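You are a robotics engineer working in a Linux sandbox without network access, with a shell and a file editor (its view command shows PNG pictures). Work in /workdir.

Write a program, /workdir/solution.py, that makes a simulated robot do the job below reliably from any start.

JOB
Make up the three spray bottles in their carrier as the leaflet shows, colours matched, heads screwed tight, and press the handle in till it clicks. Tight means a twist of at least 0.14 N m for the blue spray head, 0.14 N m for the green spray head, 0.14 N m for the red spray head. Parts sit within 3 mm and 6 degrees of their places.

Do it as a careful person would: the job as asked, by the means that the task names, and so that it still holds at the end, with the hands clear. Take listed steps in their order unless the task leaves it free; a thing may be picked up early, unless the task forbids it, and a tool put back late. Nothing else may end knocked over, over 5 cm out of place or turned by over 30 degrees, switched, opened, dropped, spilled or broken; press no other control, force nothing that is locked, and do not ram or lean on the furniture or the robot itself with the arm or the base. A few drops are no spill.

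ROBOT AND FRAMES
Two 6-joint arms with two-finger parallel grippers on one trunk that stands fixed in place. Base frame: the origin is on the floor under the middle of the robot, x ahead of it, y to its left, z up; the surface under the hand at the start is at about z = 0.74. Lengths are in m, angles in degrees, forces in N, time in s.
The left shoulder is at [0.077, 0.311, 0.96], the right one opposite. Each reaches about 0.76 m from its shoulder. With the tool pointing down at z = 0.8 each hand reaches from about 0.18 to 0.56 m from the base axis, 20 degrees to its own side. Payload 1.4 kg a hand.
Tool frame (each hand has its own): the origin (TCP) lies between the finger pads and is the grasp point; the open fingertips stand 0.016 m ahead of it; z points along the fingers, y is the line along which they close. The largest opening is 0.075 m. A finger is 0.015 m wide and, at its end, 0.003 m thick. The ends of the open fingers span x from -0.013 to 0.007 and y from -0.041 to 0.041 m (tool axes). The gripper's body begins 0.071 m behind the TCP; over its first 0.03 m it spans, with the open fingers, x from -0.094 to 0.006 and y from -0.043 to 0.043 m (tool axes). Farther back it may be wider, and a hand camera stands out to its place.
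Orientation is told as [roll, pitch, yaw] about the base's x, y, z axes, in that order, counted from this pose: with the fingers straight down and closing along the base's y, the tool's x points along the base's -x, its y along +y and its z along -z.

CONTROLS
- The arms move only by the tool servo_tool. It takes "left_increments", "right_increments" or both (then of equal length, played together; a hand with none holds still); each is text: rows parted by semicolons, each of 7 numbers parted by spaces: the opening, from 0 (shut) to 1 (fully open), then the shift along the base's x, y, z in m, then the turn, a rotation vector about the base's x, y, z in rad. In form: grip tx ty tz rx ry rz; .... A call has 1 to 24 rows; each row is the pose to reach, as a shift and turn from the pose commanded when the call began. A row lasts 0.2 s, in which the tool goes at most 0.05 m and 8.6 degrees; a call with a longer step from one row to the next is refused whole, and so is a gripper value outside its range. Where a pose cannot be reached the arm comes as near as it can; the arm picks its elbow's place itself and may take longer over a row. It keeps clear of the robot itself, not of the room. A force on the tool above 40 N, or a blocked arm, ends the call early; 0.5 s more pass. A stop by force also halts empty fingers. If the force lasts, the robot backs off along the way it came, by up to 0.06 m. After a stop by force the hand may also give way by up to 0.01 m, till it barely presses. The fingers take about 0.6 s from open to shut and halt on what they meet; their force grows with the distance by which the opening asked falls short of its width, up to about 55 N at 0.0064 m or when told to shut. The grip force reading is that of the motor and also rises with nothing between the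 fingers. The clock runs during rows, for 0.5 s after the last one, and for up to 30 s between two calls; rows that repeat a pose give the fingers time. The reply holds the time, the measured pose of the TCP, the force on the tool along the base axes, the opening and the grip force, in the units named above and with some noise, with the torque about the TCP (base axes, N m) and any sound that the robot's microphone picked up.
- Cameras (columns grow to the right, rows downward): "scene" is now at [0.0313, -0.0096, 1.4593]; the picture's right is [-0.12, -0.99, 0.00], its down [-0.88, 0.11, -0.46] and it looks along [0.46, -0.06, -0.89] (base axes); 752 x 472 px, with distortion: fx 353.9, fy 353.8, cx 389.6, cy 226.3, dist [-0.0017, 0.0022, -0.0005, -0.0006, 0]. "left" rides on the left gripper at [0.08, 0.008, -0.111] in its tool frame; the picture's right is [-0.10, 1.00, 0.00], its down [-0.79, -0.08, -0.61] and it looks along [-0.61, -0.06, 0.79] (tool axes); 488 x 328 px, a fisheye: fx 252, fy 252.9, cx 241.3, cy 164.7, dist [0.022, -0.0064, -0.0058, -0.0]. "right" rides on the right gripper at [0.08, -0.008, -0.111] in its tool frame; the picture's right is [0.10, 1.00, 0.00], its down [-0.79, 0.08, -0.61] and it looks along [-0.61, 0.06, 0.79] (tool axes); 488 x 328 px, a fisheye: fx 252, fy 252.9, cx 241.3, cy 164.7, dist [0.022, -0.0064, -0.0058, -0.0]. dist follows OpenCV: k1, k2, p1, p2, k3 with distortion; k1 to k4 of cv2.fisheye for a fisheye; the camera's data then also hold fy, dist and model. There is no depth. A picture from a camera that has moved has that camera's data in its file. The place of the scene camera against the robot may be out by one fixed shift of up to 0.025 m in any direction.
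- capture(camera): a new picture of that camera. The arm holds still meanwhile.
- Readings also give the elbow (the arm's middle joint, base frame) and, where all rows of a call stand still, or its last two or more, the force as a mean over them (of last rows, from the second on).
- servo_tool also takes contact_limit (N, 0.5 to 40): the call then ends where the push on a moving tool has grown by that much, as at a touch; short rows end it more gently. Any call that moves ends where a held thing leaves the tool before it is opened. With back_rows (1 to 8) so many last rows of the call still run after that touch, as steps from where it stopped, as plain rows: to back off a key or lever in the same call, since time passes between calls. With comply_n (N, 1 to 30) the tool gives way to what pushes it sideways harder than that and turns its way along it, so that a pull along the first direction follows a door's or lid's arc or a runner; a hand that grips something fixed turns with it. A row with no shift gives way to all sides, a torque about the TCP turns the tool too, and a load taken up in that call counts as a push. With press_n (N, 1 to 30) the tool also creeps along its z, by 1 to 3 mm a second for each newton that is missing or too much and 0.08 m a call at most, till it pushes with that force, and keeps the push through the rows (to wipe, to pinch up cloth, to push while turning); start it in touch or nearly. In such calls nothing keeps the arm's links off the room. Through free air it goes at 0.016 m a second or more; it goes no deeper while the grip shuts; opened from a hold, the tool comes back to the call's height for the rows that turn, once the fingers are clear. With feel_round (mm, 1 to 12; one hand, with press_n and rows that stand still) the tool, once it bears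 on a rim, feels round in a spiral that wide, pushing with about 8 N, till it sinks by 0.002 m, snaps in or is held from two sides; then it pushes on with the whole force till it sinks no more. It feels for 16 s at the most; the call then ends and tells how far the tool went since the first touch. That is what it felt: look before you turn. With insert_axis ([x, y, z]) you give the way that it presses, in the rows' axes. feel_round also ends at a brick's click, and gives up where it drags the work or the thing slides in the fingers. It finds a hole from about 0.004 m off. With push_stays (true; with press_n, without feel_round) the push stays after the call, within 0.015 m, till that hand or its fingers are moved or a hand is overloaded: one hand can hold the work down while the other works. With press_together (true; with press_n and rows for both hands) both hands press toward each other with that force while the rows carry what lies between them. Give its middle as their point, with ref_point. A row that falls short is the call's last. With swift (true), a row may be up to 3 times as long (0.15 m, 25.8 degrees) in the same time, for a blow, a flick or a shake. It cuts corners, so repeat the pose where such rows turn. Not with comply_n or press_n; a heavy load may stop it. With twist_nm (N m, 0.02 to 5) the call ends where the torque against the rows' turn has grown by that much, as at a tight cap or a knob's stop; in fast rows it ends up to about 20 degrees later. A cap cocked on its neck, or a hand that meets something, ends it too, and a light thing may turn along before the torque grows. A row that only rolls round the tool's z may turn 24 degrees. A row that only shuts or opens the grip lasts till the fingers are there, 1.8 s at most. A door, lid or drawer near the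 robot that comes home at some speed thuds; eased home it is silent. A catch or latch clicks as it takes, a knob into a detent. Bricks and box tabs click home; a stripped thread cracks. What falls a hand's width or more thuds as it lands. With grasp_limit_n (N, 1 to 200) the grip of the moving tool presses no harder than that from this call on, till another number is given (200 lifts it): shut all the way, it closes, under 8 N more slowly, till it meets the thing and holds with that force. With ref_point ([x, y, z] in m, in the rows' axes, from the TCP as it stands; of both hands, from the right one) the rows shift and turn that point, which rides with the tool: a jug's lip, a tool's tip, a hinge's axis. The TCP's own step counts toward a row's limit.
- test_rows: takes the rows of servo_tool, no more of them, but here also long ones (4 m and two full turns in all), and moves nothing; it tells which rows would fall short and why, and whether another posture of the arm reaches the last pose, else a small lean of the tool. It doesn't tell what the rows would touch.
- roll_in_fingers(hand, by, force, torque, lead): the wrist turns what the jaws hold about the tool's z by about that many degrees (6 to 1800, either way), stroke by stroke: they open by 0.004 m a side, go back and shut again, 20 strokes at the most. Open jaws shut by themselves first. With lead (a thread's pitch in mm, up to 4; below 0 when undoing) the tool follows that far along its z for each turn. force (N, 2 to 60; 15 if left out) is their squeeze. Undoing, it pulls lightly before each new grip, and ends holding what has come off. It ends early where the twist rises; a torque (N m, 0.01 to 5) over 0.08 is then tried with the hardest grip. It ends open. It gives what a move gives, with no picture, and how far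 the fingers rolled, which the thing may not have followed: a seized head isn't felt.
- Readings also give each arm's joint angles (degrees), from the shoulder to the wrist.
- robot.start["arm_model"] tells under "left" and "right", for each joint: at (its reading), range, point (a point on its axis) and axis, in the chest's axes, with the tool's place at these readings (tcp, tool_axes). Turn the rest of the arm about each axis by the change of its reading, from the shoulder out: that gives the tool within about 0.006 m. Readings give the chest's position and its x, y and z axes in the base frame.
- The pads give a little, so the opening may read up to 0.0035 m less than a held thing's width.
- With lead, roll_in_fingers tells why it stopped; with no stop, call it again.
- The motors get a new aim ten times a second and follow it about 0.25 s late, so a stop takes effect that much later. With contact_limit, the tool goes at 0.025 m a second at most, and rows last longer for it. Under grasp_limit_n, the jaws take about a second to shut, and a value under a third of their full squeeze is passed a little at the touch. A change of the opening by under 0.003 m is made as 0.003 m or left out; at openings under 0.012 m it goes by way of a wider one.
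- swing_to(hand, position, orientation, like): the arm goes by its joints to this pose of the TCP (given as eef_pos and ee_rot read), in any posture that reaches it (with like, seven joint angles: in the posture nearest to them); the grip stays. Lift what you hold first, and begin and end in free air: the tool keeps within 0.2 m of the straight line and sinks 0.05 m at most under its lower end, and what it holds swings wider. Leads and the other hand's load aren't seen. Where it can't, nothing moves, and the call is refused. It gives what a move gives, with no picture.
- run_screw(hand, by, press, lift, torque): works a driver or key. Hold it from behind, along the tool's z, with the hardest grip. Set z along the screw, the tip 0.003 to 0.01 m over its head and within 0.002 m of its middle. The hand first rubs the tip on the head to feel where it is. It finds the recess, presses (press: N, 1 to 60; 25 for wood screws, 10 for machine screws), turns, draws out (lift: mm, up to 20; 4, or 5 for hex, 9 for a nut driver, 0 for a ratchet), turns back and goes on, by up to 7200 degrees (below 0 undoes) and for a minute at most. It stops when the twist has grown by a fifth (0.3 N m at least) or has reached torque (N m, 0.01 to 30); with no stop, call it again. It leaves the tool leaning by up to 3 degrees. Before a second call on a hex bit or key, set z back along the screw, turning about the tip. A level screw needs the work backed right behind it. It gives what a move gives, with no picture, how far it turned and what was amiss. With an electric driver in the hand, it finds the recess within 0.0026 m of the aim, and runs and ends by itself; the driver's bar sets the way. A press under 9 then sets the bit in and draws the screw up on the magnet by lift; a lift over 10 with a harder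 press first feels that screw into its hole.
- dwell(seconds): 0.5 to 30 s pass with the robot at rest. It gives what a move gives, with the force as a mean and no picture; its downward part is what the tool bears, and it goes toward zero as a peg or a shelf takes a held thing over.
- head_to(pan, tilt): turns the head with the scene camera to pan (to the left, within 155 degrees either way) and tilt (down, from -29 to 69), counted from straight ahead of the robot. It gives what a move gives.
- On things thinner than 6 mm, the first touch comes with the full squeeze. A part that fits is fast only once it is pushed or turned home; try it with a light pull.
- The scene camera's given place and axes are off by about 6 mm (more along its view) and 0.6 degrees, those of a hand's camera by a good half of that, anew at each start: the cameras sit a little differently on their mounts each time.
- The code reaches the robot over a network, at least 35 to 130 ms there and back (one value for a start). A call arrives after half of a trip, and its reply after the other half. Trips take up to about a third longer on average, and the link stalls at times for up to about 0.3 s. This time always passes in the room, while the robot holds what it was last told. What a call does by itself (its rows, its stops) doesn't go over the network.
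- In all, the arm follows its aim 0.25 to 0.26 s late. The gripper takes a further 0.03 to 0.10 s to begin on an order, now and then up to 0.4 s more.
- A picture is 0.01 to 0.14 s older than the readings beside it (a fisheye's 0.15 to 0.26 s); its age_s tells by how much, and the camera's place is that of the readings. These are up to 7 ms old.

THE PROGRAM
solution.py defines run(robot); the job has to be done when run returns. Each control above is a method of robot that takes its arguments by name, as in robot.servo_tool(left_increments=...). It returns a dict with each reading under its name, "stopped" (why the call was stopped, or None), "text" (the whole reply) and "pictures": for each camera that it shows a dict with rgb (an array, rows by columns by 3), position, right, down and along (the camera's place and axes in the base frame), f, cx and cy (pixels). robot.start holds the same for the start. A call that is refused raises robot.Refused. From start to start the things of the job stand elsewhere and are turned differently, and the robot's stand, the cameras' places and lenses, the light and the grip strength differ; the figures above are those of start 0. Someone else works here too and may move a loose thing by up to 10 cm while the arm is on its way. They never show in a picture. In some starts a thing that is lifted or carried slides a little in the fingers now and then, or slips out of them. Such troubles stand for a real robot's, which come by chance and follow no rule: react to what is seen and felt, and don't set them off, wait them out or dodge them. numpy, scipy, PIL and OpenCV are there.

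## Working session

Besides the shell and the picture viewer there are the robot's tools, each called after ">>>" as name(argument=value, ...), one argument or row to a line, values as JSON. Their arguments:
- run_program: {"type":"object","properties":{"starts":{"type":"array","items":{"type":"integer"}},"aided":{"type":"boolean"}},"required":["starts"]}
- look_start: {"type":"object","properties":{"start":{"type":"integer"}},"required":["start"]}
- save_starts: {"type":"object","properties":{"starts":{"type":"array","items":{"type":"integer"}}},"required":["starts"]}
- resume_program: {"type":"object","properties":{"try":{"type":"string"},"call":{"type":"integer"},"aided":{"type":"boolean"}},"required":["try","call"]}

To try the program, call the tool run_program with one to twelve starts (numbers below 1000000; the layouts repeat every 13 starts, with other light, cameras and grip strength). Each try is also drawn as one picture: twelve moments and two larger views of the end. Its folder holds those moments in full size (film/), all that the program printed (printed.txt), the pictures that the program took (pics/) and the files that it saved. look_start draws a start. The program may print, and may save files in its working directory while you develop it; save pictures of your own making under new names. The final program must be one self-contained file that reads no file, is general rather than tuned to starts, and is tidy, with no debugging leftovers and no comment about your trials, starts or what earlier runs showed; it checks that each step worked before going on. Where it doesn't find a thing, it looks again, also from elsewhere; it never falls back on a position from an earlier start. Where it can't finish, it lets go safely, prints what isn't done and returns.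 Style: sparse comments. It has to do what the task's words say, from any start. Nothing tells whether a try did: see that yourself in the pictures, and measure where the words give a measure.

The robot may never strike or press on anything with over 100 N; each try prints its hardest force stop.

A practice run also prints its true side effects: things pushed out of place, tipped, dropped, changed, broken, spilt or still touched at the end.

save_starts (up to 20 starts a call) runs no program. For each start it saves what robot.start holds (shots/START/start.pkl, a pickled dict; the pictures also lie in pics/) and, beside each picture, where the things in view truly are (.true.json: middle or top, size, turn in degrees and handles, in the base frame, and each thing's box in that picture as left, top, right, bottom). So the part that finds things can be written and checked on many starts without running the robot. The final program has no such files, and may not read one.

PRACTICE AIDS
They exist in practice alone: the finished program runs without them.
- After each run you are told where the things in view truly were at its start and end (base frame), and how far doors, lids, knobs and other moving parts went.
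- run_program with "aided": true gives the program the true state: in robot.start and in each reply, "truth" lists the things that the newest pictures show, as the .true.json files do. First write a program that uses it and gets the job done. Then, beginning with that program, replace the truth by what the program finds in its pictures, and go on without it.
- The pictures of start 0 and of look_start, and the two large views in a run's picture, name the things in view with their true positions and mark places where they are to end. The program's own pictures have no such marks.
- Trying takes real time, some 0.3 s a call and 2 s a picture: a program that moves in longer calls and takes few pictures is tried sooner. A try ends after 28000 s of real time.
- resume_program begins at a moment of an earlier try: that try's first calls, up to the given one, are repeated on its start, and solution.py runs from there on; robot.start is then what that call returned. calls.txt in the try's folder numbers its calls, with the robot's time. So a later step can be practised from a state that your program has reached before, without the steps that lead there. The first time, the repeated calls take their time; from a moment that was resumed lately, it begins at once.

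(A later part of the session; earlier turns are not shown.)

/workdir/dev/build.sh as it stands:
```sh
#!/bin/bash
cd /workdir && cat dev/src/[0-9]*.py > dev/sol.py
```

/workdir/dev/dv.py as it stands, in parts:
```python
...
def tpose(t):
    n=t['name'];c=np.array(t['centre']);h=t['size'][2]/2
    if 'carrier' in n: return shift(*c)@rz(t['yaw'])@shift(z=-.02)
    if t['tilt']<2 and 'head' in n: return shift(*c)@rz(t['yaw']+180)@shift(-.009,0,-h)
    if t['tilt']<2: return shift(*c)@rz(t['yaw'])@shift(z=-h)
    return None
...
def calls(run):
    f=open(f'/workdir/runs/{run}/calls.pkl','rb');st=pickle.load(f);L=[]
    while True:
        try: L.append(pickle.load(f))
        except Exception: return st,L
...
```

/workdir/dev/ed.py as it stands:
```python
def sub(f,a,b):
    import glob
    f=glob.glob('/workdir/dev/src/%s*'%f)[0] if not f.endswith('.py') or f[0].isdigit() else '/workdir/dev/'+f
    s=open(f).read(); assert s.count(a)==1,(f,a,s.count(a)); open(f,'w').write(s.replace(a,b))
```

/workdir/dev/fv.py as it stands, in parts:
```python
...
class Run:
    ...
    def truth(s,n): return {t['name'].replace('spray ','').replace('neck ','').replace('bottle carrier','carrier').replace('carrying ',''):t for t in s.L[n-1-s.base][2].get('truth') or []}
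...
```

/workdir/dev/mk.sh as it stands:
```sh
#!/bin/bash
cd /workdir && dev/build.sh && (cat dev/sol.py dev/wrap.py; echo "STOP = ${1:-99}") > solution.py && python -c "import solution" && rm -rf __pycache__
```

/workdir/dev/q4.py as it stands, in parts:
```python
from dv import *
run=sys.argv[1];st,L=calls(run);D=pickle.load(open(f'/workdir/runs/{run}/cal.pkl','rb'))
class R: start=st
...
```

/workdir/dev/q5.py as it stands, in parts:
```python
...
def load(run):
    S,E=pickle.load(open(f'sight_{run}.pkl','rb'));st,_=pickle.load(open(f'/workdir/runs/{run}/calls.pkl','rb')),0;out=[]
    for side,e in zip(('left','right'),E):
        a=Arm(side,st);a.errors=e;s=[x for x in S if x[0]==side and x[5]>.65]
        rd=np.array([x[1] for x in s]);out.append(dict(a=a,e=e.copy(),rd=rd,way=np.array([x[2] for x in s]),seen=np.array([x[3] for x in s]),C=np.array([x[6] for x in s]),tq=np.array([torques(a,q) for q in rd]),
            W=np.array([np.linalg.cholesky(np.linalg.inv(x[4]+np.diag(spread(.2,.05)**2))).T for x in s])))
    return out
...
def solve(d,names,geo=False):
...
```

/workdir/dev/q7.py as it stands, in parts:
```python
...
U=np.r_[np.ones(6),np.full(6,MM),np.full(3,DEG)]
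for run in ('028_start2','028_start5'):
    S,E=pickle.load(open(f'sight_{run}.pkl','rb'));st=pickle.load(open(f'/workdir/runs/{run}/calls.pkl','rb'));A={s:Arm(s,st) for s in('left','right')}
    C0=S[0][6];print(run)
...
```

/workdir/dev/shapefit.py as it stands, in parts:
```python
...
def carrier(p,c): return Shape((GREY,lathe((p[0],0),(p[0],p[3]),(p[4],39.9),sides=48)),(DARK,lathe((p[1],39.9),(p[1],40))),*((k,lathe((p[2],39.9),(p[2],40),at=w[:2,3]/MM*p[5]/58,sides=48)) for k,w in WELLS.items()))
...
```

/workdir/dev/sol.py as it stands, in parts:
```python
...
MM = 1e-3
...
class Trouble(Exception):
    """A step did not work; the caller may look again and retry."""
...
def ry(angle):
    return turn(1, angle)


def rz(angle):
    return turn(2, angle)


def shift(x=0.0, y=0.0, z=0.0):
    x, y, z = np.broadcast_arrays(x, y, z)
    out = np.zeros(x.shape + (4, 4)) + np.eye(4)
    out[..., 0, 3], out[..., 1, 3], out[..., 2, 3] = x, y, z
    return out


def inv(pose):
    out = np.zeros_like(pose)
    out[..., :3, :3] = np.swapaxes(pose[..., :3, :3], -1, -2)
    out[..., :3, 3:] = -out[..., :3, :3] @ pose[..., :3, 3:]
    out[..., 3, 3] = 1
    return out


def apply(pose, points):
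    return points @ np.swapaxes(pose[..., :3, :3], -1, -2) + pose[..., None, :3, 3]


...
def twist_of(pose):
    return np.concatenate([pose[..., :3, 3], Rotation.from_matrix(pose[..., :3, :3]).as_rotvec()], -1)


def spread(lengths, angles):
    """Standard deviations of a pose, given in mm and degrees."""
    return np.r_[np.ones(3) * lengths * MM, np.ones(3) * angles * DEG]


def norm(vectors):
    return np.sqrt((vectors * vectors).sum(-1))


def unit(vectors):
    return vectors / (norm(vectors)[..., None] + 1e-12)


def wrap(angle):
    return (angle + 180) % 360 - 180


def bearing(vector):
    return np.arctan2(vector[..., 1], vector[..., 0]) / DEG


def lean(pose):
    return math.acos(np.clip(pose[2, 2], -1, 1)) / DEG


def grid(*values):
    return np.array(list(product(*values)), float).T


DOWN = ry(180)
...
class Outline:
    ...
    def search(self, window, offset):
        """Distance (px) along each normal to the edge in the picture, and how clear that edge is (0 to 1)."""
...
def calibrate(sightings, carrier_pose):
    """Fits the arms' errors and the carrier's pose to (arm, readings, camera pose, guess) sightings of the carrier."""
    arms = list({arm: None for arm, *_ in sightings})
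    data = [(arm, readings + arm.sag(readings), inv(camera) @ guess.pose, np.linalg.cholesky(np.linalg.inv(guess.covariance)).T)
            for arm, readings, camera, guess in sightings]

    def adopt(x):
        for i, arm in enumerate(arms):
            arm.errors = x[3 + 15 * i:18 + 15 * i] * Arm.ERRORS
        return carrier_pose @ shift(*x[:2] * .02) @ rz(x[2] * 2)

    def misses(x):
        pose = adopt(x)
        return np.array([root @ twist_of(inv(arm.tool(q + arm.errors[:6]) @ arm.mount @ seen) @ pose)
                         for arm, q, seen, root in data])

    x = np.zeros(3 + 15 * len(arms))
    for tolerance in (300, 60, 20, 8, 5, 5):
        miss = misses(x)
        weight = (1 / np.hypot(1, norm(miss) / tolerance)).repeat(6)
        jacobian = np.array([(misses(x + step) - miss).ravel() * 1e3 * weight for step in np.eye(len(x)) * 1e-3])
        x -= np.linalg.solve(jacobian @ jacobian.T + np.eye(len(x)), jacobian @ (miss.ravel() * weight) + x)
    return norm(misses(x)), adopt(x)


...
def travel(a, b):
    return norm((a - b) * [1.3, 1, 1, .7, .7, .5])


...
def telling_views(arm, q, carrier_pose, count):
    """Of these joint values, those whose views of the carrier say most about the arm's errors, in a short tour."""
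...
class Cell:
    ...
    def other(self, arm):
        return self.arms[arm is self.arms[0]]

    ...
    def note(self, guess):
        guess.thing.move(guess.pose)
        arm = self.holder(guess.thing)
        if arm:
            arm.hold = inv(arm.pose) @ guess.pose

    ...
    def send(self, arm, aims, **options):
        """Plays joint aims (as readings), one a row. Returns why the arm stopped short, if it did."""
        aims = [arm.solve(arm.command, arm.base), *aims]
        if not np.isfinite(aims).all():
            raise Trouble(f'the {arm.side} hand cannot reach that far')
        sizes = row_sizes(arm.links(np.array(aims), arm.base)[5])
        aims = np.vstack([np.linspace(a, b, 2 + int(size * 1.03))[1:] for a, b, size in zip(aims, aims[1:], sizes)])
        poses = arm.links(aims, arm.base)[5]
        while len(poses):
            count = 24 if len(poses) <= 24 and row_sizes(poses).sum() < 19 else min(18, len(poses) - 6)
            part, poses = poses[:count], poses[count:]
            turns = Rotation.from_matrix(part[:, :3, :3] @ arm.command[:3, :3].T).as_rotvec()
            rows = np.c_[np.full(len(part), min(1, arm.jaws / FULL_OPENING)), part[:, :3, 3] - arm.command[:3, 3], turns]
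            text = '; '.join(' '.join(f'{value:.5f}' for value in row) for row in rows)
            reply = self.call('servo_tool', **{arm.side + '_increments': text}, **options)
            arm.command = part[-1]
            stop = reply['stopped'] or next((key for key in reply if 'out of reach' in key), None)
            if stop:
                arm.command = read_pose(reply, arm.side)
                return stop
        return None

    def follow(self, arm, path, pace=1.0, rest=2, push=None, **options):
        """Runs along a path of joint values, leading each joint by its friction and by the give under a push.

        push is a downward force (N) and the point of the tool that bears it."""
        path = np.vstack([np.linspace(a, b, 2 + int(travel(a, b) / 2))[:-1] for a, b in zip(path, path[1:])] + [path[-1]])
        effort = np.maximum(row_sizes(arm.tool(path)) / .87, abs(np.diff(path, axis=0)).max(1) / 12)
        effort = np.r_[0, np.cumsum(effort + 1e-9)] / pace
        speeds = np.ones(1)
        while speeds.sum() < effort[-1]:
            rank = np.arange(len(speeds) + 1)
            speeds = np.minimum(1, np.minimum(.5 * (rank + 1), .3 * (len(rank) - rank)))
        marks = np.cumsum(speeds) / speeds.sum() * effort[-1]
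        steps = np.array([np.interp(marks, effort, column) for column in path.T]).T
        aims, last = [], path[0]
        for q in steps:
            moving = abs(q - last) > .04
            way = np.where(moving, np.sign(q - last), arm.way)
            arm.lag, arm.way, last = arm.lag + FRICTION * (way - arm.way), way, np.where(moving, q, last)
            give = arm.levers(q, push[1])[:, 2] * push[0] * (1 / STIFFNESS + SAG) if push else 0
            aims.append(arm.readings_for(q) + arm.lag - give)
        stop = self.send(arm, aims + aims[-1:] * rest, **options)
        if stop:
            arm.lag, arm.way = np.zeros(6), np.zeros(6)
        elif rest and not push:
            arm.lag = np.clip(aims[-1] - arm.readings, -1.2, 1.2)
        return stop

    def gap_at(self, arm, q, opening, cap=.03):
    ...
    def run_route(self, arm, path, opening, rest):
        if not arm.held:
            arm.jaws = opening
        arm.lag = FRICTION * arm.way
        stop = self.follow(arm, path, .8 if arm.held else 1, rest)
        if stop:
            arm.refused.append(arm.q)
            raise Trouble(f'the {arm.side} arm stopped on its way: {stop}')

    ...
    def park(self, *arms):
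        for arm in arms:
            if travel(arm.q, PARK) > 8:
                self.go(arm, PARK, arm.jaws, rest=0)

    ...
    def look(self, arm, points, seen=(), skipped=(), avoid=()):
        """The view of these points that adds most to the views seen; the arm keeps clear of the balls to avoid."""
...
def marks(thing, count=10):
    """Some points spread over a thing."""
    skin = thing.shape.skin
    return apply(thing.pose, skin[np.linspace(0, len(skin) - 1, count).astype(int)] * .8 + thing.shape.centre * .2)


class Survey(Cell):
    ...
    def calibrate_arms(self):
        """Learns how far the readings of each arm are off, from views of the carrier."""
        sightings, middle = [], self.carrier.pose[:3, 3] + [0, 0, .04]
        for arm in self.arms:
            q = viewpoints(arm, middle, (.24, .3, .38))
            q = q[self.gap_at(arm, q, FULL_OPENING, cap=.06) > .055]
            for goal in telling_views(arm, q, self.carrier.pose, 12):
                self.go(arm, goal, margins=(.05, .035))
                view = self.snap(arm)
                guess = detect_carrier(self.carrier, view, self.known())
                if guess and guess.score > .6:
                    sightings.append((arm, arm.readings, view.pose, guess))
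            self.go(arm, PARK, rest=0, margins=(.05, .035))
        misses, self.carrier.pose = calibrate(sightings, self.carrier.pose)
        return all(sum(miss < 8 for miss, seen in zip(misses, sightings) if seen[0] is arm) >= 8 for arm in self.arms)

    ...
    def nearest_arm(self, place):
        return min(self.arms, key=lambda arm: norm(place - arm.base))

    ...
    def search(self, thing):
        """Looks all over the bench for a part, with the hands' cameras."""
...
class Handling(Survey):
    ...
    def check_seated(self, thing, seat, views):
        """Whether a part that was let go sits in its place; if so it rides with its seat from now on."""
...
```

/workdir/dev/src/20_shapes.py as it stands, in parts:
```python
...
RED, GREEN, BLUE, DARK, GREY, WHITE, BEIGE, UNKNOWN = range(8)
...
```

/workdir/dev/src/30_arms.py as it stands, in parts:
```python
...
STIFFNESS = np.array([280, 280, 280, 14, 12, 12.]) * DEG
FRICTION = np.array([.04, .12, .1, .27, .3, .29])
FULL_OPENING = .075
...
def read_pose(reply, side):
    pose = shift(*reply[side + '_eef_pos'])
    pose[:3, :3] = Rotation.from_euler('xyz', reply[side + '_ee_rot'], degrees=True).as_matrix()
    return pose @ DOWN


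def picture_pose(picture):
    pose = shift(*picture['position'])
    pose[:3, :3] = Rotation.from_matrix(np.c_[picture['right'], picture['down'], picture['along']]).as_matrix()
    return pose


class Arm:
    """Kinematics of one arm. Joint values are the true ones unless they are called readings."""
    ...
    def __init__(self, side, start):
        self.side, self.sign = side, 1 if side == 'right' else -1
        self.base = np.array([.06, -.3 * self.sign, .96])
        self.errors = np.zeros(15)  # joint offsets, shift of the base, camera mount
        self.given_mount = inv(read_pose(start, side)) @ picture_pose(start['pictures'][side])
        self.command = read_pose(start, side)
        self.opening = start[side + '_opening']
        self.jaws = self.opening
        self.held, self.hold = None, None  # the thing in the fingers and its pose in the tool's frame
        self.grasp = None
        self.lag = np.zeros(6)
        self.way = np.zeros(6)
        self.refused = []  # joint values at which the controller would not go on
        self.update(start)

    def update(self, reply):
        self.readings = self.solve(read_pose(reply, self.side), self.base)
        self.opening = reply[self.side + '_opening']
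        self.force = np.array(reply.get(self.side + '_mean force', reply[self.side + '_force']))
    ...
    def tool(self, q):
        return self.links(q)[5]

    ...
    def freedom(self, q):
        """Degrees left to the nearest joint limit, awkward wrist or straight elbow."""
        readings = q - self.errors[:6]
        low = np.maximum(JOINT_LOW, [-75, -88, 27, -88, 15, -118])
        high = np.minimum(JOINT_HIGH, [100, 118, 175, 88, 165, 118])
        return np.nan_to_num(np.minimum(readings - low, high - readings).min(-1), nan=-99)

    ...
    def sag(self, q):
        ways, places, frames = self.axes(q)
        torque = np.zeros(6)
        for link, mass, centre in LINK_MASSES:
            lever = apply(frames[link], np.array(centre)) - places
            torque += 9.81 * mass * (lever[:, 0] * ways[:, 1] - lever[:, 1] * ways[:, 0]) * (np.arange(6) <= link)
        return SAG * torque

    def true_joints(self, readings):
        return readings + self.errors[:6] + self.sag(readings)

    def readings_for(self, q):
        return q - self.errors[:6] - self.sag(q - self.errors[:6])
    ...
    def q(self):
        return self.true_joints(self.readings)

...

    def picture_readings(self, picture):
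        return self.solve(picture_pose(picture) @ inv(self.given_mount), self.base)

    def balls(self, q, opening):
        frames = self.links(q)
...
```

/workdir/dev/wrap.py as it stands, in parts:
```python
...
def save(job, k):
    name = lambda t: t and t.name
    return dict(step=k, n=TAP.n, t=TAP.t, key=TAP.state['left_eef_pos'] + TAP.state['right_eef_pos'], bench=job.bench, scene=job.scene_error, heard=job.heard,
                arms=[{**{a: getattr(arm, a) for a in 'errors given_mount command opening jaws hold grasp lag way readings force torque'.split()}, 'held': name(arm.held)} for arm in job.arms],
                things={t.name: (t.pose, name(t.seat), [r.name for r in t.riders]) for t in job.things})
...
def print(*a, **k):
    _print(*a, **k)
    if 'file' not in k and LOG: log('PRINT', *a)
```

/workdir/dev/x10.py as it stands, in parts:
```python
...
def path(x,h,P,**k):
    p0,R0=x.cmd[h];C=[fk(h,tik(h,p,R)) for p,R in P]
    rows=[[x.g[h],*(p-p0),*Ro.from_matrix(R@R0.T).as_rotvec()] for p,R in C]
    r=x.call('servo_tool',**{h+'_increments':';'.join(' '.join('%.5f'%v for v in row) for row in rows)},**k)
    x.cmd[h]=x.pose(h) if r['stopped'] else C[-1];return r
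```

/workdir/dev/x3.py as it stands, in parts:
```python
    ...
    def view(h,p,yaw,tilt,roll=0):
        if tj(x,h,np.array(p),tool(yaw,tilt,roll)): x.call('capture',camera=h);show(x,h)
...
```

```bash
cd /workdir/dev; cat > q8.py <<'E'
from dv import *
np.set_printoptions(precision=2)
for run in ('028_start2','028_start5'):
    S,E=pickle.load(open(f'sight_{run}.pkl','rb'));st=pickle.load(open(f'/workdir/runs/{run}/calls.pkl','rb'));A={s:Arm(s,st) for s in('left','right')}
    C0=S[-1][6];print(run);S=[s for s in S if s[5]>.65]
    def sight(sub,play,floor):
        out=[]
        for side,rd,way,seen,cov,score,C in sub:
            ray=unit(inv(seen)[:3,3]);dc=np.zeros((6,6));dc[:3,:3]=np.outer(ray,ray)*(floor[2]*MM*(norm(seen[:3,3])/.3)**2)**2
            class G: pose=seen@inv(C)@C0;covariance=cov+np.diag(spread(*floor[:2])**2)+dc
            out.append((A[side],rd-play*way*[.115,.03,0,0,0,0],np.eye(4),G))
        return out
    def tools(): return np.concatenate([a.tool(np.array([a.true_joints(q) for q in Q[s]])) for s,a in A.items()])
    Q={}
    for s,a in A.items():
        x,y,z,yaw,tilt,roll=grid((.35,.5,.62),(0,-.2*a.sign,-.35*a.sign),(.8,.95),(-50,0,50),(0,40,80),(-80,0,80));p=np.c_[x,y,z]
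        q=a.solve(shift(*p.T)@rz(bearing(p-a.base)+yaw)@ry(-tilt)@DOWN@rz(roll));Q[s]=q[a.freedom(q)>3][::3]
    m,P=calibrate(sight(S,1,(.3,.08,1)),C0);ref=inv(P)@tools()
    def report(name,P):
        d=norm((inv(P)@tools()-ref)[:,:3,3])*1e3;print('  ',name,'tcp rms %.1f 90%% %.1f'%(np.sqrt((d**2).mean()),np.percentile(d,90)))
    for a,e in zip(A.values(),E): a.errors=e
    report('run',pickle.load(open(f'/workdir/runs/{run}/cal.pkl','rb'))['things']['carrier'])
    for N in (12,18):
      sub=[]
      for s,a in A.items():
        a.errors=np.zeros(15);c=[x for x in S if x[0]==s];q=np.array([x[1] for x in c])
        sub+=[c[np.argmin(travel(q,t))] for t in telling_views(a,q,C0,N)]
      for play,floor in((0,(0,0,0)),(1,(0,0,0)),(1,(.3,.08,0)),(1,(.3,.08,1)),(1,(.2,.1,2))):
        m,P=calibrate(sight(sub,play,floor),C0);report((N,play,floor,np.median(m).round(1)),P)
E
OMP_NUM_THREADS=1 python q8.py
```

```text
028_start2
   run tcp rms 1.3 90% 1.8
   (12, 0, (0, 0, 0), np.float64(10.4)) tcp rms 1.4 90% 2.0
   (12, 1, (0, 0, 0), np.float64(10.6)) tcp rms 0.9 90% 1.3
   (12, 1, (0.3, 0.08, 0), np.float64(3.7)) tcp rms 0.7 90% 1.1
   (12, 1, (0.3, 0.08, 1), np.float64(3.3)) tcp rms 0.7 90% 1.0
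   (12, 1, (0.2, 0.1, 2), np.float64(3.4)) tcp rms 0.7 90% 0.9
   (18, 0, (0, 0, 0), np.float64(12.2)) tcp rms 1.4 90% 1.9
   (18, 1, (0, 0, 0), np.float64(9.9)) tcp rms 1.0 90% 1.4
   (18, 1, (0.3, 0.08, 0), np.float64(3.6)) tcp rms 0.7 90% 0.9
   (18, 1, (0.3, 0.08, 1), np.float64(3.3)) tcp rms 0.6 90% 0.8
   (18, 1, (0.2, 0.1, 2), np.float64(3.5)) tcp rms 0.5 90% 0.7
028_start5
   run tcp rms 34.3 90% 35.0
   (12, 0, (0, 0, 0), np.float64(13.0)) tcp rms 2.7 90% 4.3
   (12, 1, (0, 0, 0), np.float64(8.1)) tcp rms 1.1 90% 1.6
   (12, 1, (0.3, 0.08, 0), np.float64(3.1)) tcp rms 1.1 90% 1.8
   (12, 1, (0.3, 0.08, 1), np.float64(2.9)) tcp rms 1.2 90% 2.1
   (12, 1, (0.2, 0.1, 2), np.float64(3.1)) tcp rms 1.2 90% 2.0
   (18, 0, (0, 0, 0), np.float64(12.3)) tcp rms 3.2 90% 5.5
   (18, 1, (0, 0, 0), np.float64(7.7)) tcp rms 1.1 90% 1.9
   (18, 1, (0.3, 0.08, 0), np.float64(3.1)) tcp rms 0.9 90% 1.5
   (18, 1, (0.3, 0.08, 1), np.float64(2.9)) tcp rms 0.8 90% 1.4
   (18, 1, (0.2, 0.1, 2), np.float64(3.2)) tcp rms 0.8 90% 1.3
```

```bash
cd /workdir/dev; python - <<'E'
from ed import sub
sub('30',"FRICTION = np.array([.04, .12, .1, .27, .3, .29])","PLAY = np.array([.115, .03, 0, 0, 0, 0])\nLEAD = PLAY + [.04, .12, .1, .27, .3, .29]  # how far a moving joint trails its aim")
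sub('30',"""        self.update(start)

    def update(self, reply):
        self.readings = self.solve(read_pose(reply, self.side), self.base)
""","""        self.play = np.zeros(6)
        self.readings = self.solve(self.command, self.base)
        self.update(start)

    def update(self, reply):
        readings = self.solve(read_pose(reply, self.side), self.base)
        self.play = np.clip(self.play + self.readings - readings, -PLAY, PLAY)
        self.readings = readings
""")
sub('30',"""    def true_joints(self, readings):
        return readings + self.errors[:6] + self.sag(readings)

""","")
sub('30',"return self.true_joints(self.readings)","return self.readings + self.play + self.errors[:6] + self.sag(self.readings)")
sub('30',"""    def picture_readings(self, picture):
        return self.solve(picture_pose(picture) @ inv(self.given_mount), self.base)

""","")
sub('60',"""            arm.command = part[-1]
""","""            arm.command = part[-1]
""")
sub('60',"arm.lag + FRICTION * (way - arm.way)","arm.lag + LEAD * (way - arm.way)")
sub('60',"""        if stop:
            arm.lag, arm.way = np.zeros(6), np.zeros(6)
        elif rest and not push:
            arm.lag = np.clip(aims[-1] - arm.readings, -1.2, 1.2)
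""","""        if stop:
            arm.lag, arm.way = np.zeros(6), np.zeros(6)
            return stop
        for q in path:
            arm.play = np.where(abs(q - path[-1]) > .5, np.sign(q - path[-1]) * PLAY, arm.play)
        if rest and not push:
            arm.lag = np.clip(aims[-1] - arm.readings - arm.play, -1.2, 1.2)
""")
sub('60',"""-1.2, 1.2)
        return stop
""","""-1.2, 1.2)
        return None
""")
sub('60',"arm.lag = FRICTION * arm.way","arm.lag = LEAD * arm.way")
sub('70',"sightings.append((arm, arm.readings, view.pose, guess))","sightings.append((arm, arm.readings + arm.play, view.pose, guess))")
sub('70',"self.carrier.pose, 12)","self.carrier.pose, 14)")
sub('70',"(.24, .3, .38)","(.22, .28, .36)")
sub('70',"sum(miss < 8 for miss, seen in zip(misses, sightings) if seen[0] is arm) >= 8","sum(miss < 6 for miss, seen in zip(misses, sightings) if seen[0] is arm) >= 10")
sub('40',"""    data = [(arm, readings + arm.sag(readings), inv(camera) @ guess.pose, np.linalg.cholesky(np.linalg.inv(guess.covariance)).T)
""","""    data = [(arm, readings + arm.sag(readings), inv(camera) @ guess.pose, np.linalg.cholesky(np.linalg.inv(guess.covariance)).T)
""")
sub('wrap.py',"lag way readings","lag way play refused readings")
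E
./build.sh; grep -n "HAND_VIEW_NOISE" src/*; OMP_NUM_THREADS=1 Z=2.5 python fv.py 026_start2 279 290:0 387 406:0
```

```text
src/40_vision.py:7:HAND_VIEW_NOISE, OTHER_VIEW_NOISE, SCENE_VIEW_NOISE = spread(.5, .12), spread(1.8, .25), spread(2.5, .3)
src/60_cell.py:179:            return View(picture, arm.pose @ arm.mount, HAND_VIEW_NOISE, balls)
```

View /workdir/v/a.png

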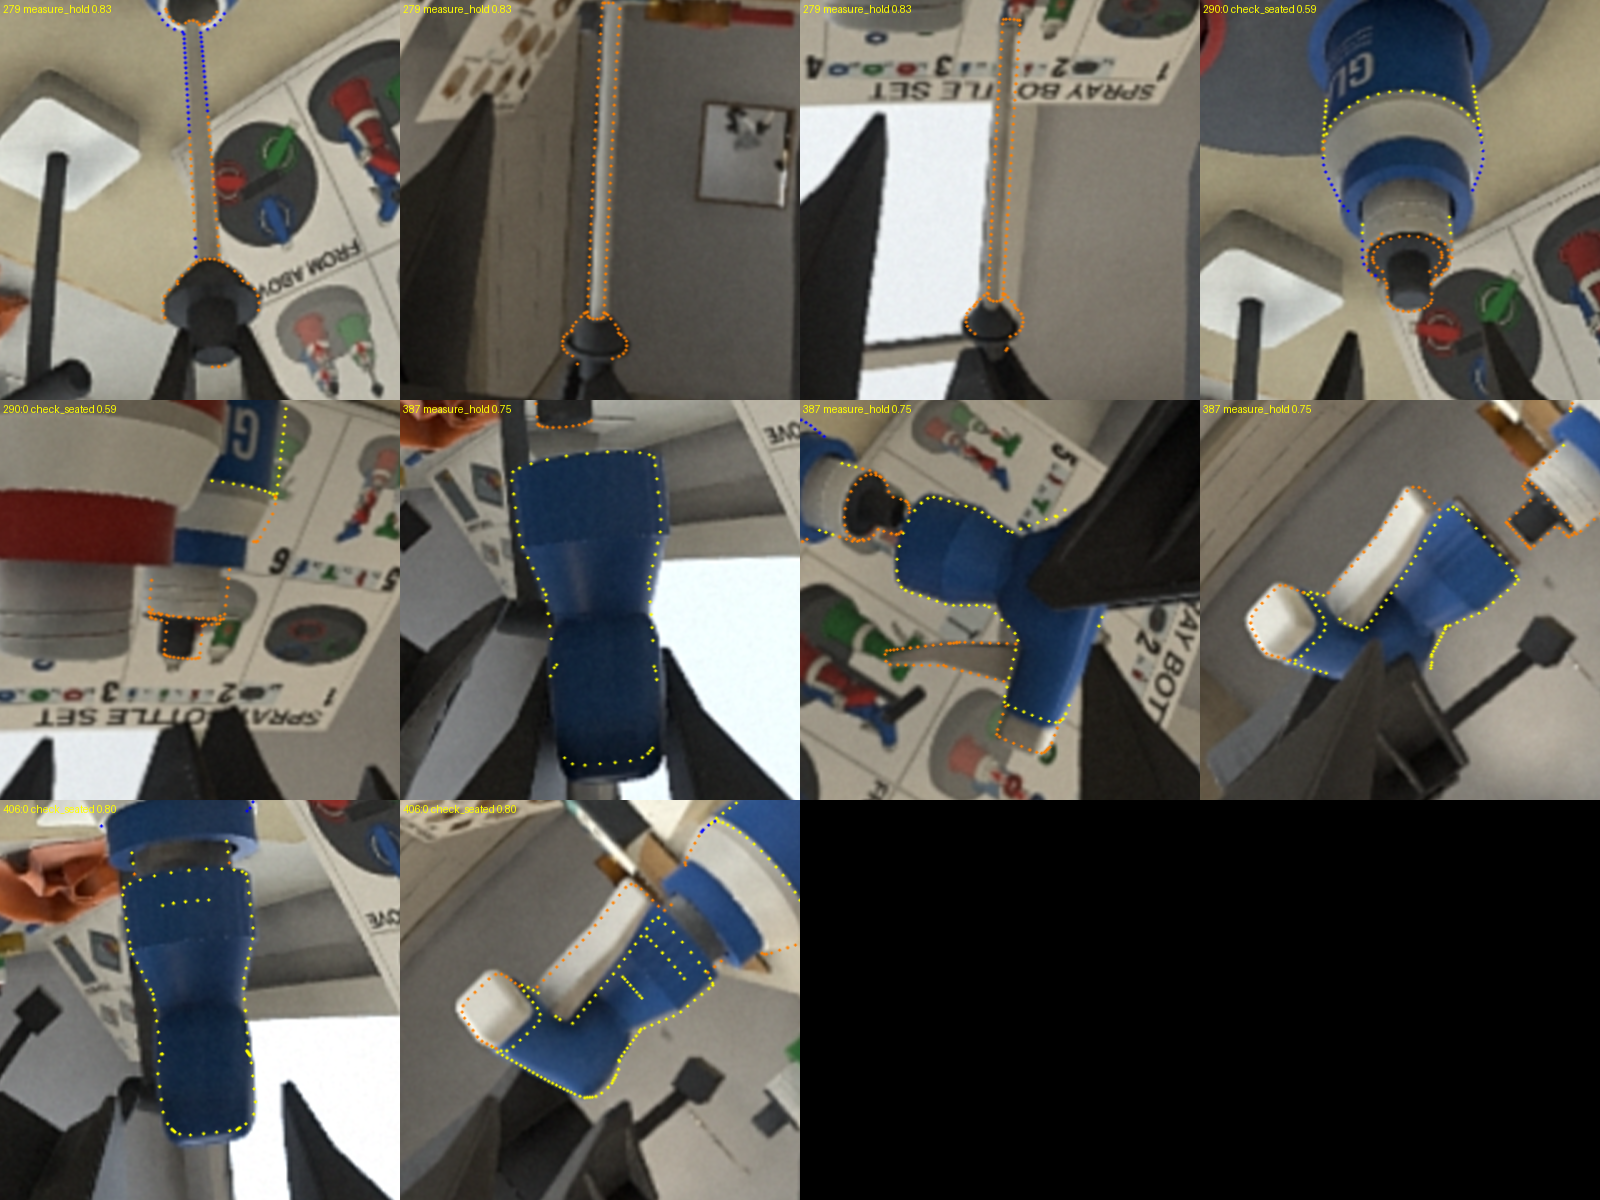

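```bash
cd /workdir/dev; python - <<'E'
from ed import sub
sub('40',"((other_reach - 1) * depth > -.008)","((other_reach - 1) * depth > np.where(other <= BLUE, -.002, -.008))")
sub('80',"""        if under.score > .45:
            self.note(under)
        self.note(guess)
""","""        if under.score > .25:
            self.note(under)
        self.note(guess)
""")
sub('80',"""            if guess.score < .35:
                raise Trouble(f'the {guess.thing.name} is not seen""","""            if guess.score < .3:
                raise Trouble(f'the {guess.thing.name} is not seen""")
sub('90',"""        if not self.check_seated(thing, seat, views):
            raise""","""        if not self.check_seated(thing, seat, views) and not self.check_seated(thing, seat, self.close_views(thing, seat)):
            raise""")
sub('80',"""        if guess.score < .35:
            thing.pose = None
            return False
""","""        if guess.score < .35:
            return False
""")
sub('90',"""        arm, views = self.nearest_arm(thing.centre), []
        self.park(self.other(arm))
        for _ in range(2):
            views += filter(None, [self.look(arm, marks(thing), views, [thing])])
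        guesses""","""        views = self.close_views(thing, thing.seat)
        guesses""")
sub('70',"""    def locate(self, thing):""","""    def close_views(self, thing, *skipped):
        arm, views = self.nearest_arm(thing.centre), []
        self.park(self.other(arm))
        for _ in range(2):
            views += filter(None, [self.look(arm, marks(thing), views, [thing, *skipped])])
        if not views:
            raise Trouble(f'the {thing.name} cannot be seen')
        return views

    def locate(self, thing):""")
sub('70',"""        centre, views = thing.centre, []
        arm = self.nearest_arm(centre)
        self.park(self.other(arm))
        for _ in range(2):
            views += filter(None, [self.look(arm, marks(thing), views, [thing])])
        if not views:
            raise Trouble(f'the {thing.name} cannot be seen')
        poses = [thing.pose]""","""        centre, views, poses = thing.centre, self.close_views(thing), [thing.pose]""")
E
./mk.sh
```

```text
(no output)
```

>>> run_program(
  starts=[2,5],
  aided=true,
)

```text
start 2: the program ran to its end; ended at 1487 s after 752 calls; force stops 0; side effects: none; picture: runs/029_start2/film.png
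truly, at the start (base frame, m): bottle carrier middle [0.394, 0.008, 0.769], turned -88.0 degrees; blue spray bottle middle [0.336, 0.415, 0.815], turned 97.0 degrees; blue neck ring middle [0.333, 0.314, 0.754], turned -27.0 degrees; dip tube middle [0.527, 0.339, 0.823], turned -90.0 degrees; green spray bottle middle [0.613, 0.348, 0.815], turned 100.0 degrees; green neck ring middle [0.346, 0.241, 0.754], turned 35.0 degrees; dip tube middle [0.528, 0.279, 0.822], turned -90.0 degrees; red spray bottle middle [0.439, 0.161, 0.815], turned -44.0 degrees; red neck ring middle [0.466, 0.429, 0.752], turned -109.0 degrees; dip tube middle [0.528, 0.219, 0.822], turned -90.0 degrees; blue spray head middle [0.416, -0.274, 0.768], turned 86.0 degrees; green spray head middle [0.37, -0.152, 0.791], turned 0.0 degrees; red spray head middle [0.353, -0.373, 0.761], turned -45.0 degrees; carrying handle middle [0.526, -0.191, 0.864], turned -90.0 degrees; drying rack middle [0.381, -0.227, 0.759], turned -90.0 degrees; brown carton right bottom flap middle [0.334, 0.72, 0.744], turned to -0.0 degrees (shut 90.0, open 0.0)
truly, at the end (base frame, m): bottle carrier middle [0.394, 0.009, 0.769], turned -89.0 degrees; blue spray bottle middle [0.451, 0.01, 0.82], turned -179.0 degrees; blue neck ring middle [0.45, 0.01, 0.864], turned 61.0 degrees; dip tube middle [0.364, 0.058, 0.833], turned -134.0 degrees; green spray bottle middle [0.364, 0.058, 0.82], turned 34.0 degrees; green neck ring middle [0.364, 0.058, 0.864], turned 165.0 degrees; dip tube middle [0.367, -0.043, 0.833], turned -140.0 degrees; red spray bottle middle [0.366, -0.043, 0.82], turned -72.0 degrees; red neck ring middle [0.367, -0.043, 0.864], turned -17.0 degrees; blue spray head middle [0.448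, -0.001, 0.905], turned 75.0 degrees; green spray head middle [0.37, -0.152, 0.791], turned 0.0 degrees; red spray head middle [0.353, -0.373, 0.761], turned -45.0 degrees; carrying handle middle [0.526, -0.191, 0.864], turned -90.0 degrees; beige work board middle [0.53, 0.029, 0.744], turned -90.0 degrees; spray bottle leaflet middle [0.693, 0.06, 0.882], turned -90.0 degrees; handle stand middle [0.526, -0.191, 0.764], turned -90.0 degrees
truly, parts that move: brown carton right bottom flap turns from 90 (shut) to 0 (open) degrees: -0 at the start, -0 to -0 on the way, -0 at the end; brown carton back bottom flap turns from 90 (shut) to 0 (open) degrees: 0 at the start, 0 to 0 on the way, 0 at the end
Trying again: the right arm stopped on its way: right hand out of reach, approached as far as the arm can.
Trying again: the blue head is not seen in its place.
Trying again: the blue head is not seen in its place.
Trying again: the blue head is not seen in its place.
Trying again: the blue head is not seen in its place.
Trying again: the blue head is not seen in its place.
Trying again: the blue head is not seen in its place.
FAILED 10 screw the blue head is not seen in its place
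752 calls, t 1487, real 2048, cpu 30

start 5: the program ran to its end; ended at 1399 s after 736 calls; force stops 0; side effects: none; picture: runs/029_start5/film.png
truly, at the start (base frame, m): bottle carrier middle [0.423, -0.111, 0.769], turned -90.0 degrees; blue spray bottle middle [0.621, 0.206, 0.815], turned 19.0 degrees; blue neck ring middle [0.288, 0.262, 0.754], turned -115.0 degrees; dip tube middle [0.534, 0.198, 0.822], turned -90.0 degrees; green spray bottle middle [0.313, 0.115, 0.815], turned -155.0 degrees; green neck ring middle [0.301, 0.044, 0.754], turned -169.0 degrees; dip tube middle [0.534, 0.138, 0.822], turned -90.0 degrees; red spray bottle middle [0.439, 0.098, 0.815], turned -21.0 degrees; red neck ring middle [0.281, -0.047, 0.754], turned -164.0 degrees; dip tube middle [0.534, 0.078, 0.822], turned -90.0 degrees; blue spray head middle [0.482, -0.451, 0.763], turned 28.0 degrees; green spray head middle [0.429, -0.278, 0.768], turned 64.0 degrees; red spray head middle [0.354, -0.38, 0.771], turned -132.0 degrees; carrying handle middle [0.526, -0.331, 0.864], turned -90.0 degrees; brown carton right bottom flap middle [0.334, 0.57, 0.744], turned to -0.0 degrees (shut 90.0, open 0.0); brown carton back bottom flap middle [0.33, 0.605, 0.751], turned to 0.0 degrees (shut 90.0, open 0.0)
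truly, at the end (base frame, m): bottle carrier middle [0.423, -0.111, 0.769], turned -91.0 degrees; blue spray bottle middle [0.481, -0.11, 0.82], turned -104.0 degrees; blue neck ring middle [0.481, -0.11, 0.864], turned 49.0 degrees; dip tube middle [0.395, -0.06, 0.833], turned -126.0 degrees; green spray bottle middle [0.395, -0.06, 0.82], turned 133.0 degrees; green neck ring middle [0.394, -0.06, 0.864], turned 139.0 degrees; dip tube middle [0.393, -0.16, 0.833], turned -133.0 degrees; red spray bottle middle [0.393, -0.16, 0.82], turned -9.0 degrees; red neck ring middle [0.394, -0.16, 0.864], turned -164.0 degrees; blue spray head middle [0.492, -0.109, 0.905], turned -175.0 degrees; green spray head middle [0.429, -0.278, 0.768], turned 64.0 degrees; red spray head middle [0.354, -0.38, 0.771], turned -132.0 degrees; carrying handle middle [0.526, -0.331, 0.864], turned -90.0 degrees; beige work board middle [0.533, -0.111, 0.744], turned -90.0 degrees; spray bottle leaflet middle [0.696, -0.082, 0.882], turned -90.0 degrees; handle stand middle [0.526, -0.331, 0.764], turned -90.0 degrees
truly, parts that move: brown carton right bottom flap turns from 90 (shut) to 0 (open) degrees: -0 at the start, -0 to -0 on the way, -0 at the end; brown carton back bottom flap turns from 90 (shut) to 0 (open) degrees: 0 at the start, 0 to 0 on the way, 0 at the end
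Trying again: the blue head is not seen in its place.
Trying again: the blue head is not seen in its place.
Trying again: the blue head is not seen in its place.
Trying again: the blue head is not seen in its place.
Trying again: the blue head is not seen in its place.
Trying again: the blue head is not seen in its place.
FAILED 10 screw the blue head is not seen in its place
736 calls, t 1399, real 1821, cpu 32
```

```bash
cd /workdir; awk '/===== 10/,0' runs/029_start2/log.txt | cut -c1-190 | grep -v 'slide.*part' | head -80;  grep '!!' runs/029_start2/log.txt | cut -c1-250
```

```text
 400  741.3  ===== 10 screw
 400  741.3  screw blue head
 403  748.6    fit confirm blue head 0.86/120 [-0.6  2.   2.6  0.3  0.3  0.9]
 404  749.9    slide L miss [-0.1  0.  -0.6  0.   0.2 -0. ] F [ 0.6 -0.7 -0.3] 
 405  753.0    slide L miss [-1.3  1.2  0.1  0.3  0.3  0.3] F [-2.   1.2 -0.4] CL
 406  754.2    slide L miss [-1.2  1.1  0.1  0.   0.  -0. ] F [-1.2  1.  -0.6] 
 407  755.3    slide L miss [ 1.  -0.5  0.7 -0.2 -0.2  0.1] F [-1.8  1.3 -0.5] 
 408  756.5    slide L miss [ 1.6 -2.2  0.2 -0.  -0.1 -0. ] F [ 0.8 -0.5 -0.2] 
 409  757.6    slide L miss [-0.5 -0.2 -1.3  0.   0.3 -0.3] F [ 0.9 -1.   0.2] 
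 410  759.2   close_in (L,blue head) w24 t30 open 24.3
 412  763.7   stroke (L,-40,7) twist -0.02
 412  763.7   let_go L
 414  766.8    slide L miss [ 0.5  0.6  0.8 -0.2  0.   0.3] F [-0.8 -0.  -0.7] 
 417  776.5    fit confirm blue head 0.87/129 [ 0.4 -7.  -1.1  1.6  0.   0.3]
 418  777.8    slide R miss [-0.9  0.6 -1.6 -0.1  0.4 -0. ] F [ 0.6  0.5 -0.1] 
 419  780.8    slide R miss [-0.1 -0.5  0.4  0.2  0.1 -0. ] F [-0.5 -0.6  0.4] CL
 420  782.4   close_in (R,blue head) w24 t50 open 24.6
 423  790.6   stroke (R,-110,7) twist 0.04
 423  790.6   let_go R
 425  793.8    slide R miss [ 0.6  0.6  0.3  0.  -0.1  0.2] F [ 0.1  0.  -0.3] 
 428  802.8    fit confirm blue head 0.71/157 [-2.8  6.6 -0.4 -0.5 -1.7  0.6]
 429  804.0    slide L miss [ 0.7 -1.1  0.3  0.1  0.   0. ] F [ 1.1 -0.8  0.2] 
 430  807.0    slide L miss [-0.9  0.5 -0.3  0.1  0.1 -0.3] F [-0.8  0.5  0. ] CL
 431  808.2    slide L miss [ 0.2  0.2  0.3 -0.   0.   0. ] F [-0.6  0.4  0.1] 
 432  809.7   close_in (L,blue head) w24 t40 open 24.6
 434  816.0   stroke (L,-80,7) twist 0.01
 434  816.0   let_go L
 436  819.1    slide L miss [ 0.8 -0.6 -0.2  0.2 -0.2  0.3] F [-2.   0.3 -0.9] 
 439  828.7    fit confirm blue head 0.90/107 [-1.2 -3.8  0.1 -0.1  0.2  0.4]
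 440  830.0    slide R miss [-0.9 -0.8 -1.8 -0.4 -0.  -0.1] F [1.3 0.7 0.1] 
 441  833.0    slide R miss [ 0.5  0.1 -1.  -0.   0.1 -0.1] F [-1.5 -0.8 -0.2] CL
 442  834.6   close_in (R,blue head) w24 t50 open 24.6
 445  842.5   stroke (R,-100,7) twist 0.06
 445  842.5   let_go R
 447  845.5    slide R miss [ 0.2  0.1 -0.6  0.3  0.3  0.3] F [ 0.3 -0.1 -0.8] 
 450  855.2    fit confirm blue head 0.76/117 [-1.3  3.2 -0.2 -0.5  1.3 -0.4]
 451  856.6    slide L miss [-1.1  0.5 -2.  -0.   0.2 -0.2] F [ 0.8 -0.9  0. ] 
 452  859.7    slide L miss [-0.8 -0.2  2.  -0.1 -0.3  0. ] F [-1.1  0.7 -0. ] CL
 453  860.8    slide L miss [-0.   0.1 -1.2  0.1  0.3 -0.2] F [-1.2  0.4 -0. ] 
 454  862.4   close_in (L,blue head) w24 t40 open 24.6
 456  868.7   stroke (L,-80,7) twist 0.07
 456  868.7   let_go L
 458  871.8    slide L miss [ 0.4  0.7  1.7  0.2 -0.2  0.3] F [-2.4  0.8 -0.6] 
 461  881.6    fit confirm blue head 0.85/124 [-1.5 -5.3  0.4  2.6 -0.5 -0.4]
 462  882.8    slide R miss [-0.1 -0.1 -1.4 -0.1  0.2 -0.4] F [1.5 0.8 0.1] 
 463  885.9    slide R miss [-1.5 -0.4  2.2 -0.1  0.  -0.1] F [-1.5 -0.7 -0.1] CL
 464  887.1    slide R miss [ 0.8 -0.4 -0.5 -0.1 -0.2  0.1] F [-1.3 -0.6 -0.1] 
 465  888.6   close_in (R,blue head) w24 t50 open 24.6
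 468  896.5   stroke (R,-100,7) twist -0.01
 468  896.5   let_go R
 470  899.7    slide R miss [ 1.   0.  -2.5  0.1  0.   0.2] F [ 0.3 -0.3 -0.4] 
 473  908.6    fit confirm blue head 0.89/140 [-2.4  6.5  0.2 -1.  -2.2  0.5]
 474  909.8    slide L miss [-1.  -0.3 -1.8  0.1  0.4 -0.4] F [ 0.8 -0.8  0.1] 
 475  912.8    slide L miss [ 0.9  0.1  2.2  0.2 -0.6  0.1] F [ 0.4 -0.4  0.4] CL
 476  914.0    slide L miss [-0.7  0.7 -1.1  0.1  0.3  0. ] F [ 1.5 -1.1  0.2] 
 477  915.1    slide L miss [ 0.3 -0.4  1.  -0.2 -0.2  0.1] F [-0.9  1.4 -0.4] 
 478  916.7   close_in (L,blue head) w24 t30 open 24.6
 482  924.7   stroke (L,-70,24) twist 0.10
 482  924.7   let_go L
 484  927.8    slide L miss [-0.6 -0.7 -2.2 -0.2  0.1 -0.2] F [ 0.3 -0.2 -0.7] 
 487  937.3    fit confirm blue head 0.94/104 [ 1.1 -2.1 -0.3 -1.   0.1  0.7]
 488  938.5    slide R miss [-1.9 -0.6 -1.  -0.1  0.1  0.2] F [2.1 0.8 0.6] 
 489  941.7    slide R miss [ 0.7  0.1  1.5  0.2  0.2 -0.1] F [-1.2 -1.1 -0.3] CL
 490  943.3   close_in (R,blue head) w24 t30 open 24.6
 494  951.7   stroke (R,-80.8,24) twist 0.10
 494  951.7   let_go R
 496  954.8    slide R miss [-0.6  0.5  0.1 -0.1 -0.2 -0.1] F [ 0.4  0.4 -0.2] 
 499  963.9    fit confirm blue head 0.86/117 [0.6 6.6 1.5 0.2 2.1 1.6]
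 500  965.1    slide L miss [-0.7  2.1 -1.   0.1  0.3 -0.1] F [ 1.3 -1.4  0.6] 
 501  968.2    slide L miss [-0.  -1.6  1.2  0.3  0.1 -0.1] F [-0.7  0.7 -0.1] CL
 502  969.3    slide L miss [ 0.  -0.1 -1.4 -0.1 -0.3 -0.2] F [ 1.4 -1.5  0.1] 
 503  970.9   close_in (L,blue head) w24 t30 open 24.6
 508  981.4   stroke (L,-110,24) twist 0.12
 508  981.4   let_go L
 510  984.5    slide L miss [-1.4  0.   0.8  0.2  0.   0.2] F [-1.6  0.5 -0.8] 
 513  994.2    fit confirm blue head 0.82/137 [-1.2 -6.1 -1.1  0.6  0.6  2. ]
 514  995.5    slide R miss [-0.3 -0.6 -1.  -0.2 -0.  -0. ] F [2.  1.3 0.8] 
 515  998.6    slide R miss [ 0.4 -0.2  1.5 -0.1  0.1  0. ] F [-1.7 -1.  -0.1] CL
 516 1000.1   close_in (R,blue head) w24 t30 open 24.6
 521 1009.6   stroke (R,-90,24) twist 0.18
 205  373.4     !! servo_tool {'right hand out of reach, approached as far as the arm can': "row 9 (row 9: the arm would meet the robot's body; short by 0.009 m and 2.0 degrees)"}
```

```bash
cd /workdir; awk '/===== 10/,0' runs/029_start2/log.txt | cut -c1-190 | grep -E 'stroke|inspect' | sed -n 10,40p; cd dev; cat > ev.py <<'E'
"""estimated minus true place of each fitted thing; argv: run first last"""
from fv import *
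np.set_printoptions(precision=1)
R=Run(sys.argv[1]);lo,hi=map(int,sys.argv[2:4]);pat=sys.argv[4] if len(sys.argv)>4 else ''
import re
SH={'bottle':np.array([0,0,.0665]),'ring':np.array([0,0,.0055]),'head':np.array([.0093,0,.0335]),'handle':np.array([0,0,.1105]),'carrier':np.array([0,0,.02])}
def gauge():
    for f in R.F:
        if f['who'] in('locate',) or R.base:
            T=R.truth(f['n'])
            if 'carrier' in T: return f['things']['carrier']@inv(tpose(T['carrier']))
G=gauge();print('gauge',twist_of(G)/spread(1,1))
for f in R.F:
    if lo<=f['n']<=hi and re.search(pat,f['who']):
        T=R.truth(f['n']);out=[]
        for name,start,pose,sigma,anchor,score in f['guesses']:
            t=T.get(name)
            if t: out.append('%s %.2f %s lean %.1f/%.1f yaw %.0f/%.0f'%(name,score,(apply(inv(G)@pose,SH[name.split()[-1]])[0]-t['centre'])*1e3,lean(pose),t['tilt'],bearing(pose[:3,0]),wrap(t['yaw']+180*('head' in name))))
        print(f['n'],R.L[f['views'][0][0]-1-R.base][1]['camera'][0],f['who'],' | '.join(out))
E
OMP_NUM_THREADS=1 python ev.py 029_start2 360 560
```

```text
 521 1009.6   stroke (R,-90,24) twist 0.18
 523 1012.7    inspect blue head
 528 1025.7     fit inspect blue head 0.73/277 [-2.8  6.8  0.4  0.7 -0.6  0.6] | blue bottle 0.29/90 [-0.7  0.9  1.1  0.3  0.3  0. ]
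 538 1043.2   stroke (L,-90,24) twist 0.09
 550 1070.0   stroke (R,-75.1,24) twist 0.20
 552 1073.0    inspect blue head
 557 1085.8     fit inspect blue head 0.70/242 [1.1 4.3 0.6 0.4 1.7 1.2] | blue bottle 0.26/44 [-1.1 -0.8 -0.1  0.1 -0.1  0. ]
 571 1110.3   stroke (L,-110,24) twist 0.15
 573 1113.5    inspect blue head
 578 1122.2     fit inspect blue head 0.87/237 [ 1.3 -2.2 -0.6  1.9 -0.1  3. ] | blue bottle 0.21/62 [-0.4 -0.8  1.2  0.2 -0.1  0. ]
 589 1146.9   stroke (R,-100,24) twist 0.02
 603 1175.3   stroke (L,-80,24) twist 0.08
 616 1203.4   stroke (R,-77,24) twist 0.19
 618 1206.5    inspect blue head
 623 1219.3     fit inspect blue head 0.75/285 [ 1.5  4.5 -0.   0.2  1.8  2.8] | blue bottle 0.23/75 [-0.9  0.5  0.6 -0.2  0.4 -0. ]
 633 1239.7   stroke (L,-110,24) twist 0.13
 646 1268.0   stroke (R,-90,24) twist 0.14
 659 1295.7   stroke (L,-90,24) twist 0.12
 672 1323.8   stroke (R,-78.1,24) twist 0.13
 686 1353.3   stroke (L,-110,24) twist 0.15
 688 1356.4    inspect blue head
 693 1365.1     fit inspect blue head 0.88/228 [ 1.1 -1.8 -0.3  1.9 -0.2  2. ] | blue bottle 0.22/64 [-0.4 -0.1  1.2  0.2  0.2  0. ]
 704 1389.5   stroke (R,-100,24) twist 0.06
 718 1418.2   stroke (L,-80,24) twist 0.12
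 731 1446.0   stroke (R,-76.3,24) twist 0.13
 745 1475.6   stroke (L,-110,24) twist 0.20
 747 1478.7    inspect blue head
 752 1487.1     fit inspect blue head 0.87/280 [-0.6 -1.4  0.1  1.5 -0.4  1.4] | blue bottle 0.25/91 [-1.1 -0.7  1.7  0.2 -0.   0. ]
gauge [-4.3  2.1  0.   0.   0.  -0.1]
362 r locate blue head 0.86 [-3.4 -2.6 -0.4] lean 108.3/109.0 yaw -95/-94
362 r locate blue head 0.85 [-3.4 -2.6 -0.3] lean 108.3/109.0 yaw -95/-94
362 r locate blue head 0.85 [-3.4 -2.6 -0.2] lean 108.3/109.0 yaw -95/-94
362 r locate blue head 0.44 [-1.5 11.5 -0.2] lean 109.2/109.0 yaw 75/-94
362 r locate red head 0.78 [-2.  -0.9  2.2] lean 104.1/105.0 yaw 133/135
362 r locate green head 0.71 [-3.6 -5.3 -0.5] lean 2.9/0.0 yaw -180/-180
362 r locate handle 0.50 [-6.2 -2.5  0.5] lean 0.5/0.0 yaw 92/-90
364 r confirm blue head 0.85 [-4.  -3.  -0.3] lean 108.5/109.0 yaw -95/-94
368 r measure_hold blue head 0.69 [-5.8 -2.4  0.6] lean 109.3/109.0 yaw -96/-94
373 r measure_hold blue head 0.73 [ 0.3 -1.1  2. ] lean 80.6/80.0 yaw -41/-39
376 l confirm blue head 0.74 [-0.  2.  2.] lean 80.9/80.0 yaw -41/-39
384 l measure_hold blue head 0.78 [-2.3  3.7  3.1] lean 81.1/81.0 yaw -39/-39
390 l measure_hold blue head 0.67 [ 0.3  0.2 -1.3] lean 1.9/2.0 yaw -58/-58 | blue bottle 0.53 [ 2.5 -1.4 -0.8] lean 0.6/0.0 yaw -48/48
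400 l check_seated blue head 0.70 [-0.   2.1 -0.9] lean 1.8/0.0 yaw -59/-58 | blue bottle 0.32 [ 0.9  0.6 -1.1] lean 0.5/0.0 yaw -48/48
400 l check_seated blue head 0.70 [-0.1  2.1 -0.8] lean 1.7/0.0 yaw -59/-58 | blue bottle 0.31 [ 0.9  0.6 -1.1] lean 0.5/0.0 yaw -48/48
403 l confirm blue head 0.86 [-0.6  4.1  1.7] lean 2.2/0.0 yaw -58/-58
417 r confirm blue head 0.87 [ 1.9 -1.8  0.8] lean 1.6/0.0 yaw -98/-97
428 l confirm blue head 0.71 [1.5 1.1 0.9] lean 2.9/0.0 yaw 153/153
439 r confirm blue head 0.90 [-0.  -5.9  0.3] lean 0.5/0.0 yaw 74/73
450 l confirm blue head 0.76 [-0.7  3.   0.6] lean 0.7/0.0 yaw -27/-27
461 r confirm blue head 0.85 [ 1.3 -1.2  0.3] lean 2.7/0.0 yaw -108/-107
473 l confirm blue head 0.89 [0.7 1.6 1.5] lean 3.2/0.0 yaw 153/152
487 r confirm blue head 0.94 [ 1.2 -5.8  1.1] lean 1.7/0.0 yaw 83/83
499 l confirm blue head 0.86 [-1.8  1.6  2.7] lean 2.0/0.0 yaw 4/4
513 r confirm blue head 0.82 [ 1.5 -1.2  0.9] lean 0.9/0.0 yaw -103/-103
528 l inspect blue head 0.73 [1.2 1.6 0.8] lean 1.8/0.0 yaw 167/167 | blue bottle 0.29 [ 1.1  1.5 -0. ] lean 0.6/0.0 yaw -48/93
530 l confirm blue head 0.89 [0.4 0.8 1.2] lean 2.9/0.0 yaw 167/167
543 r confirm blue head 0.92 [ 0.7 -4.4  0.6] lean 1.2/0.0 yaw 79/79
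557 l inspect blue head 0.70 [-0.5  0.6  0.6] lean 1.9/0.0 yaw 5/5 | blue bottle 0.26 [ 0.8  0.7 -1.2] lean 0.7/0.0 yaw -48/-69
559 l confirm blue head 0.87 [-1.7  0.3  2.3] lean 2.2/0.0 yaw 5/5
```

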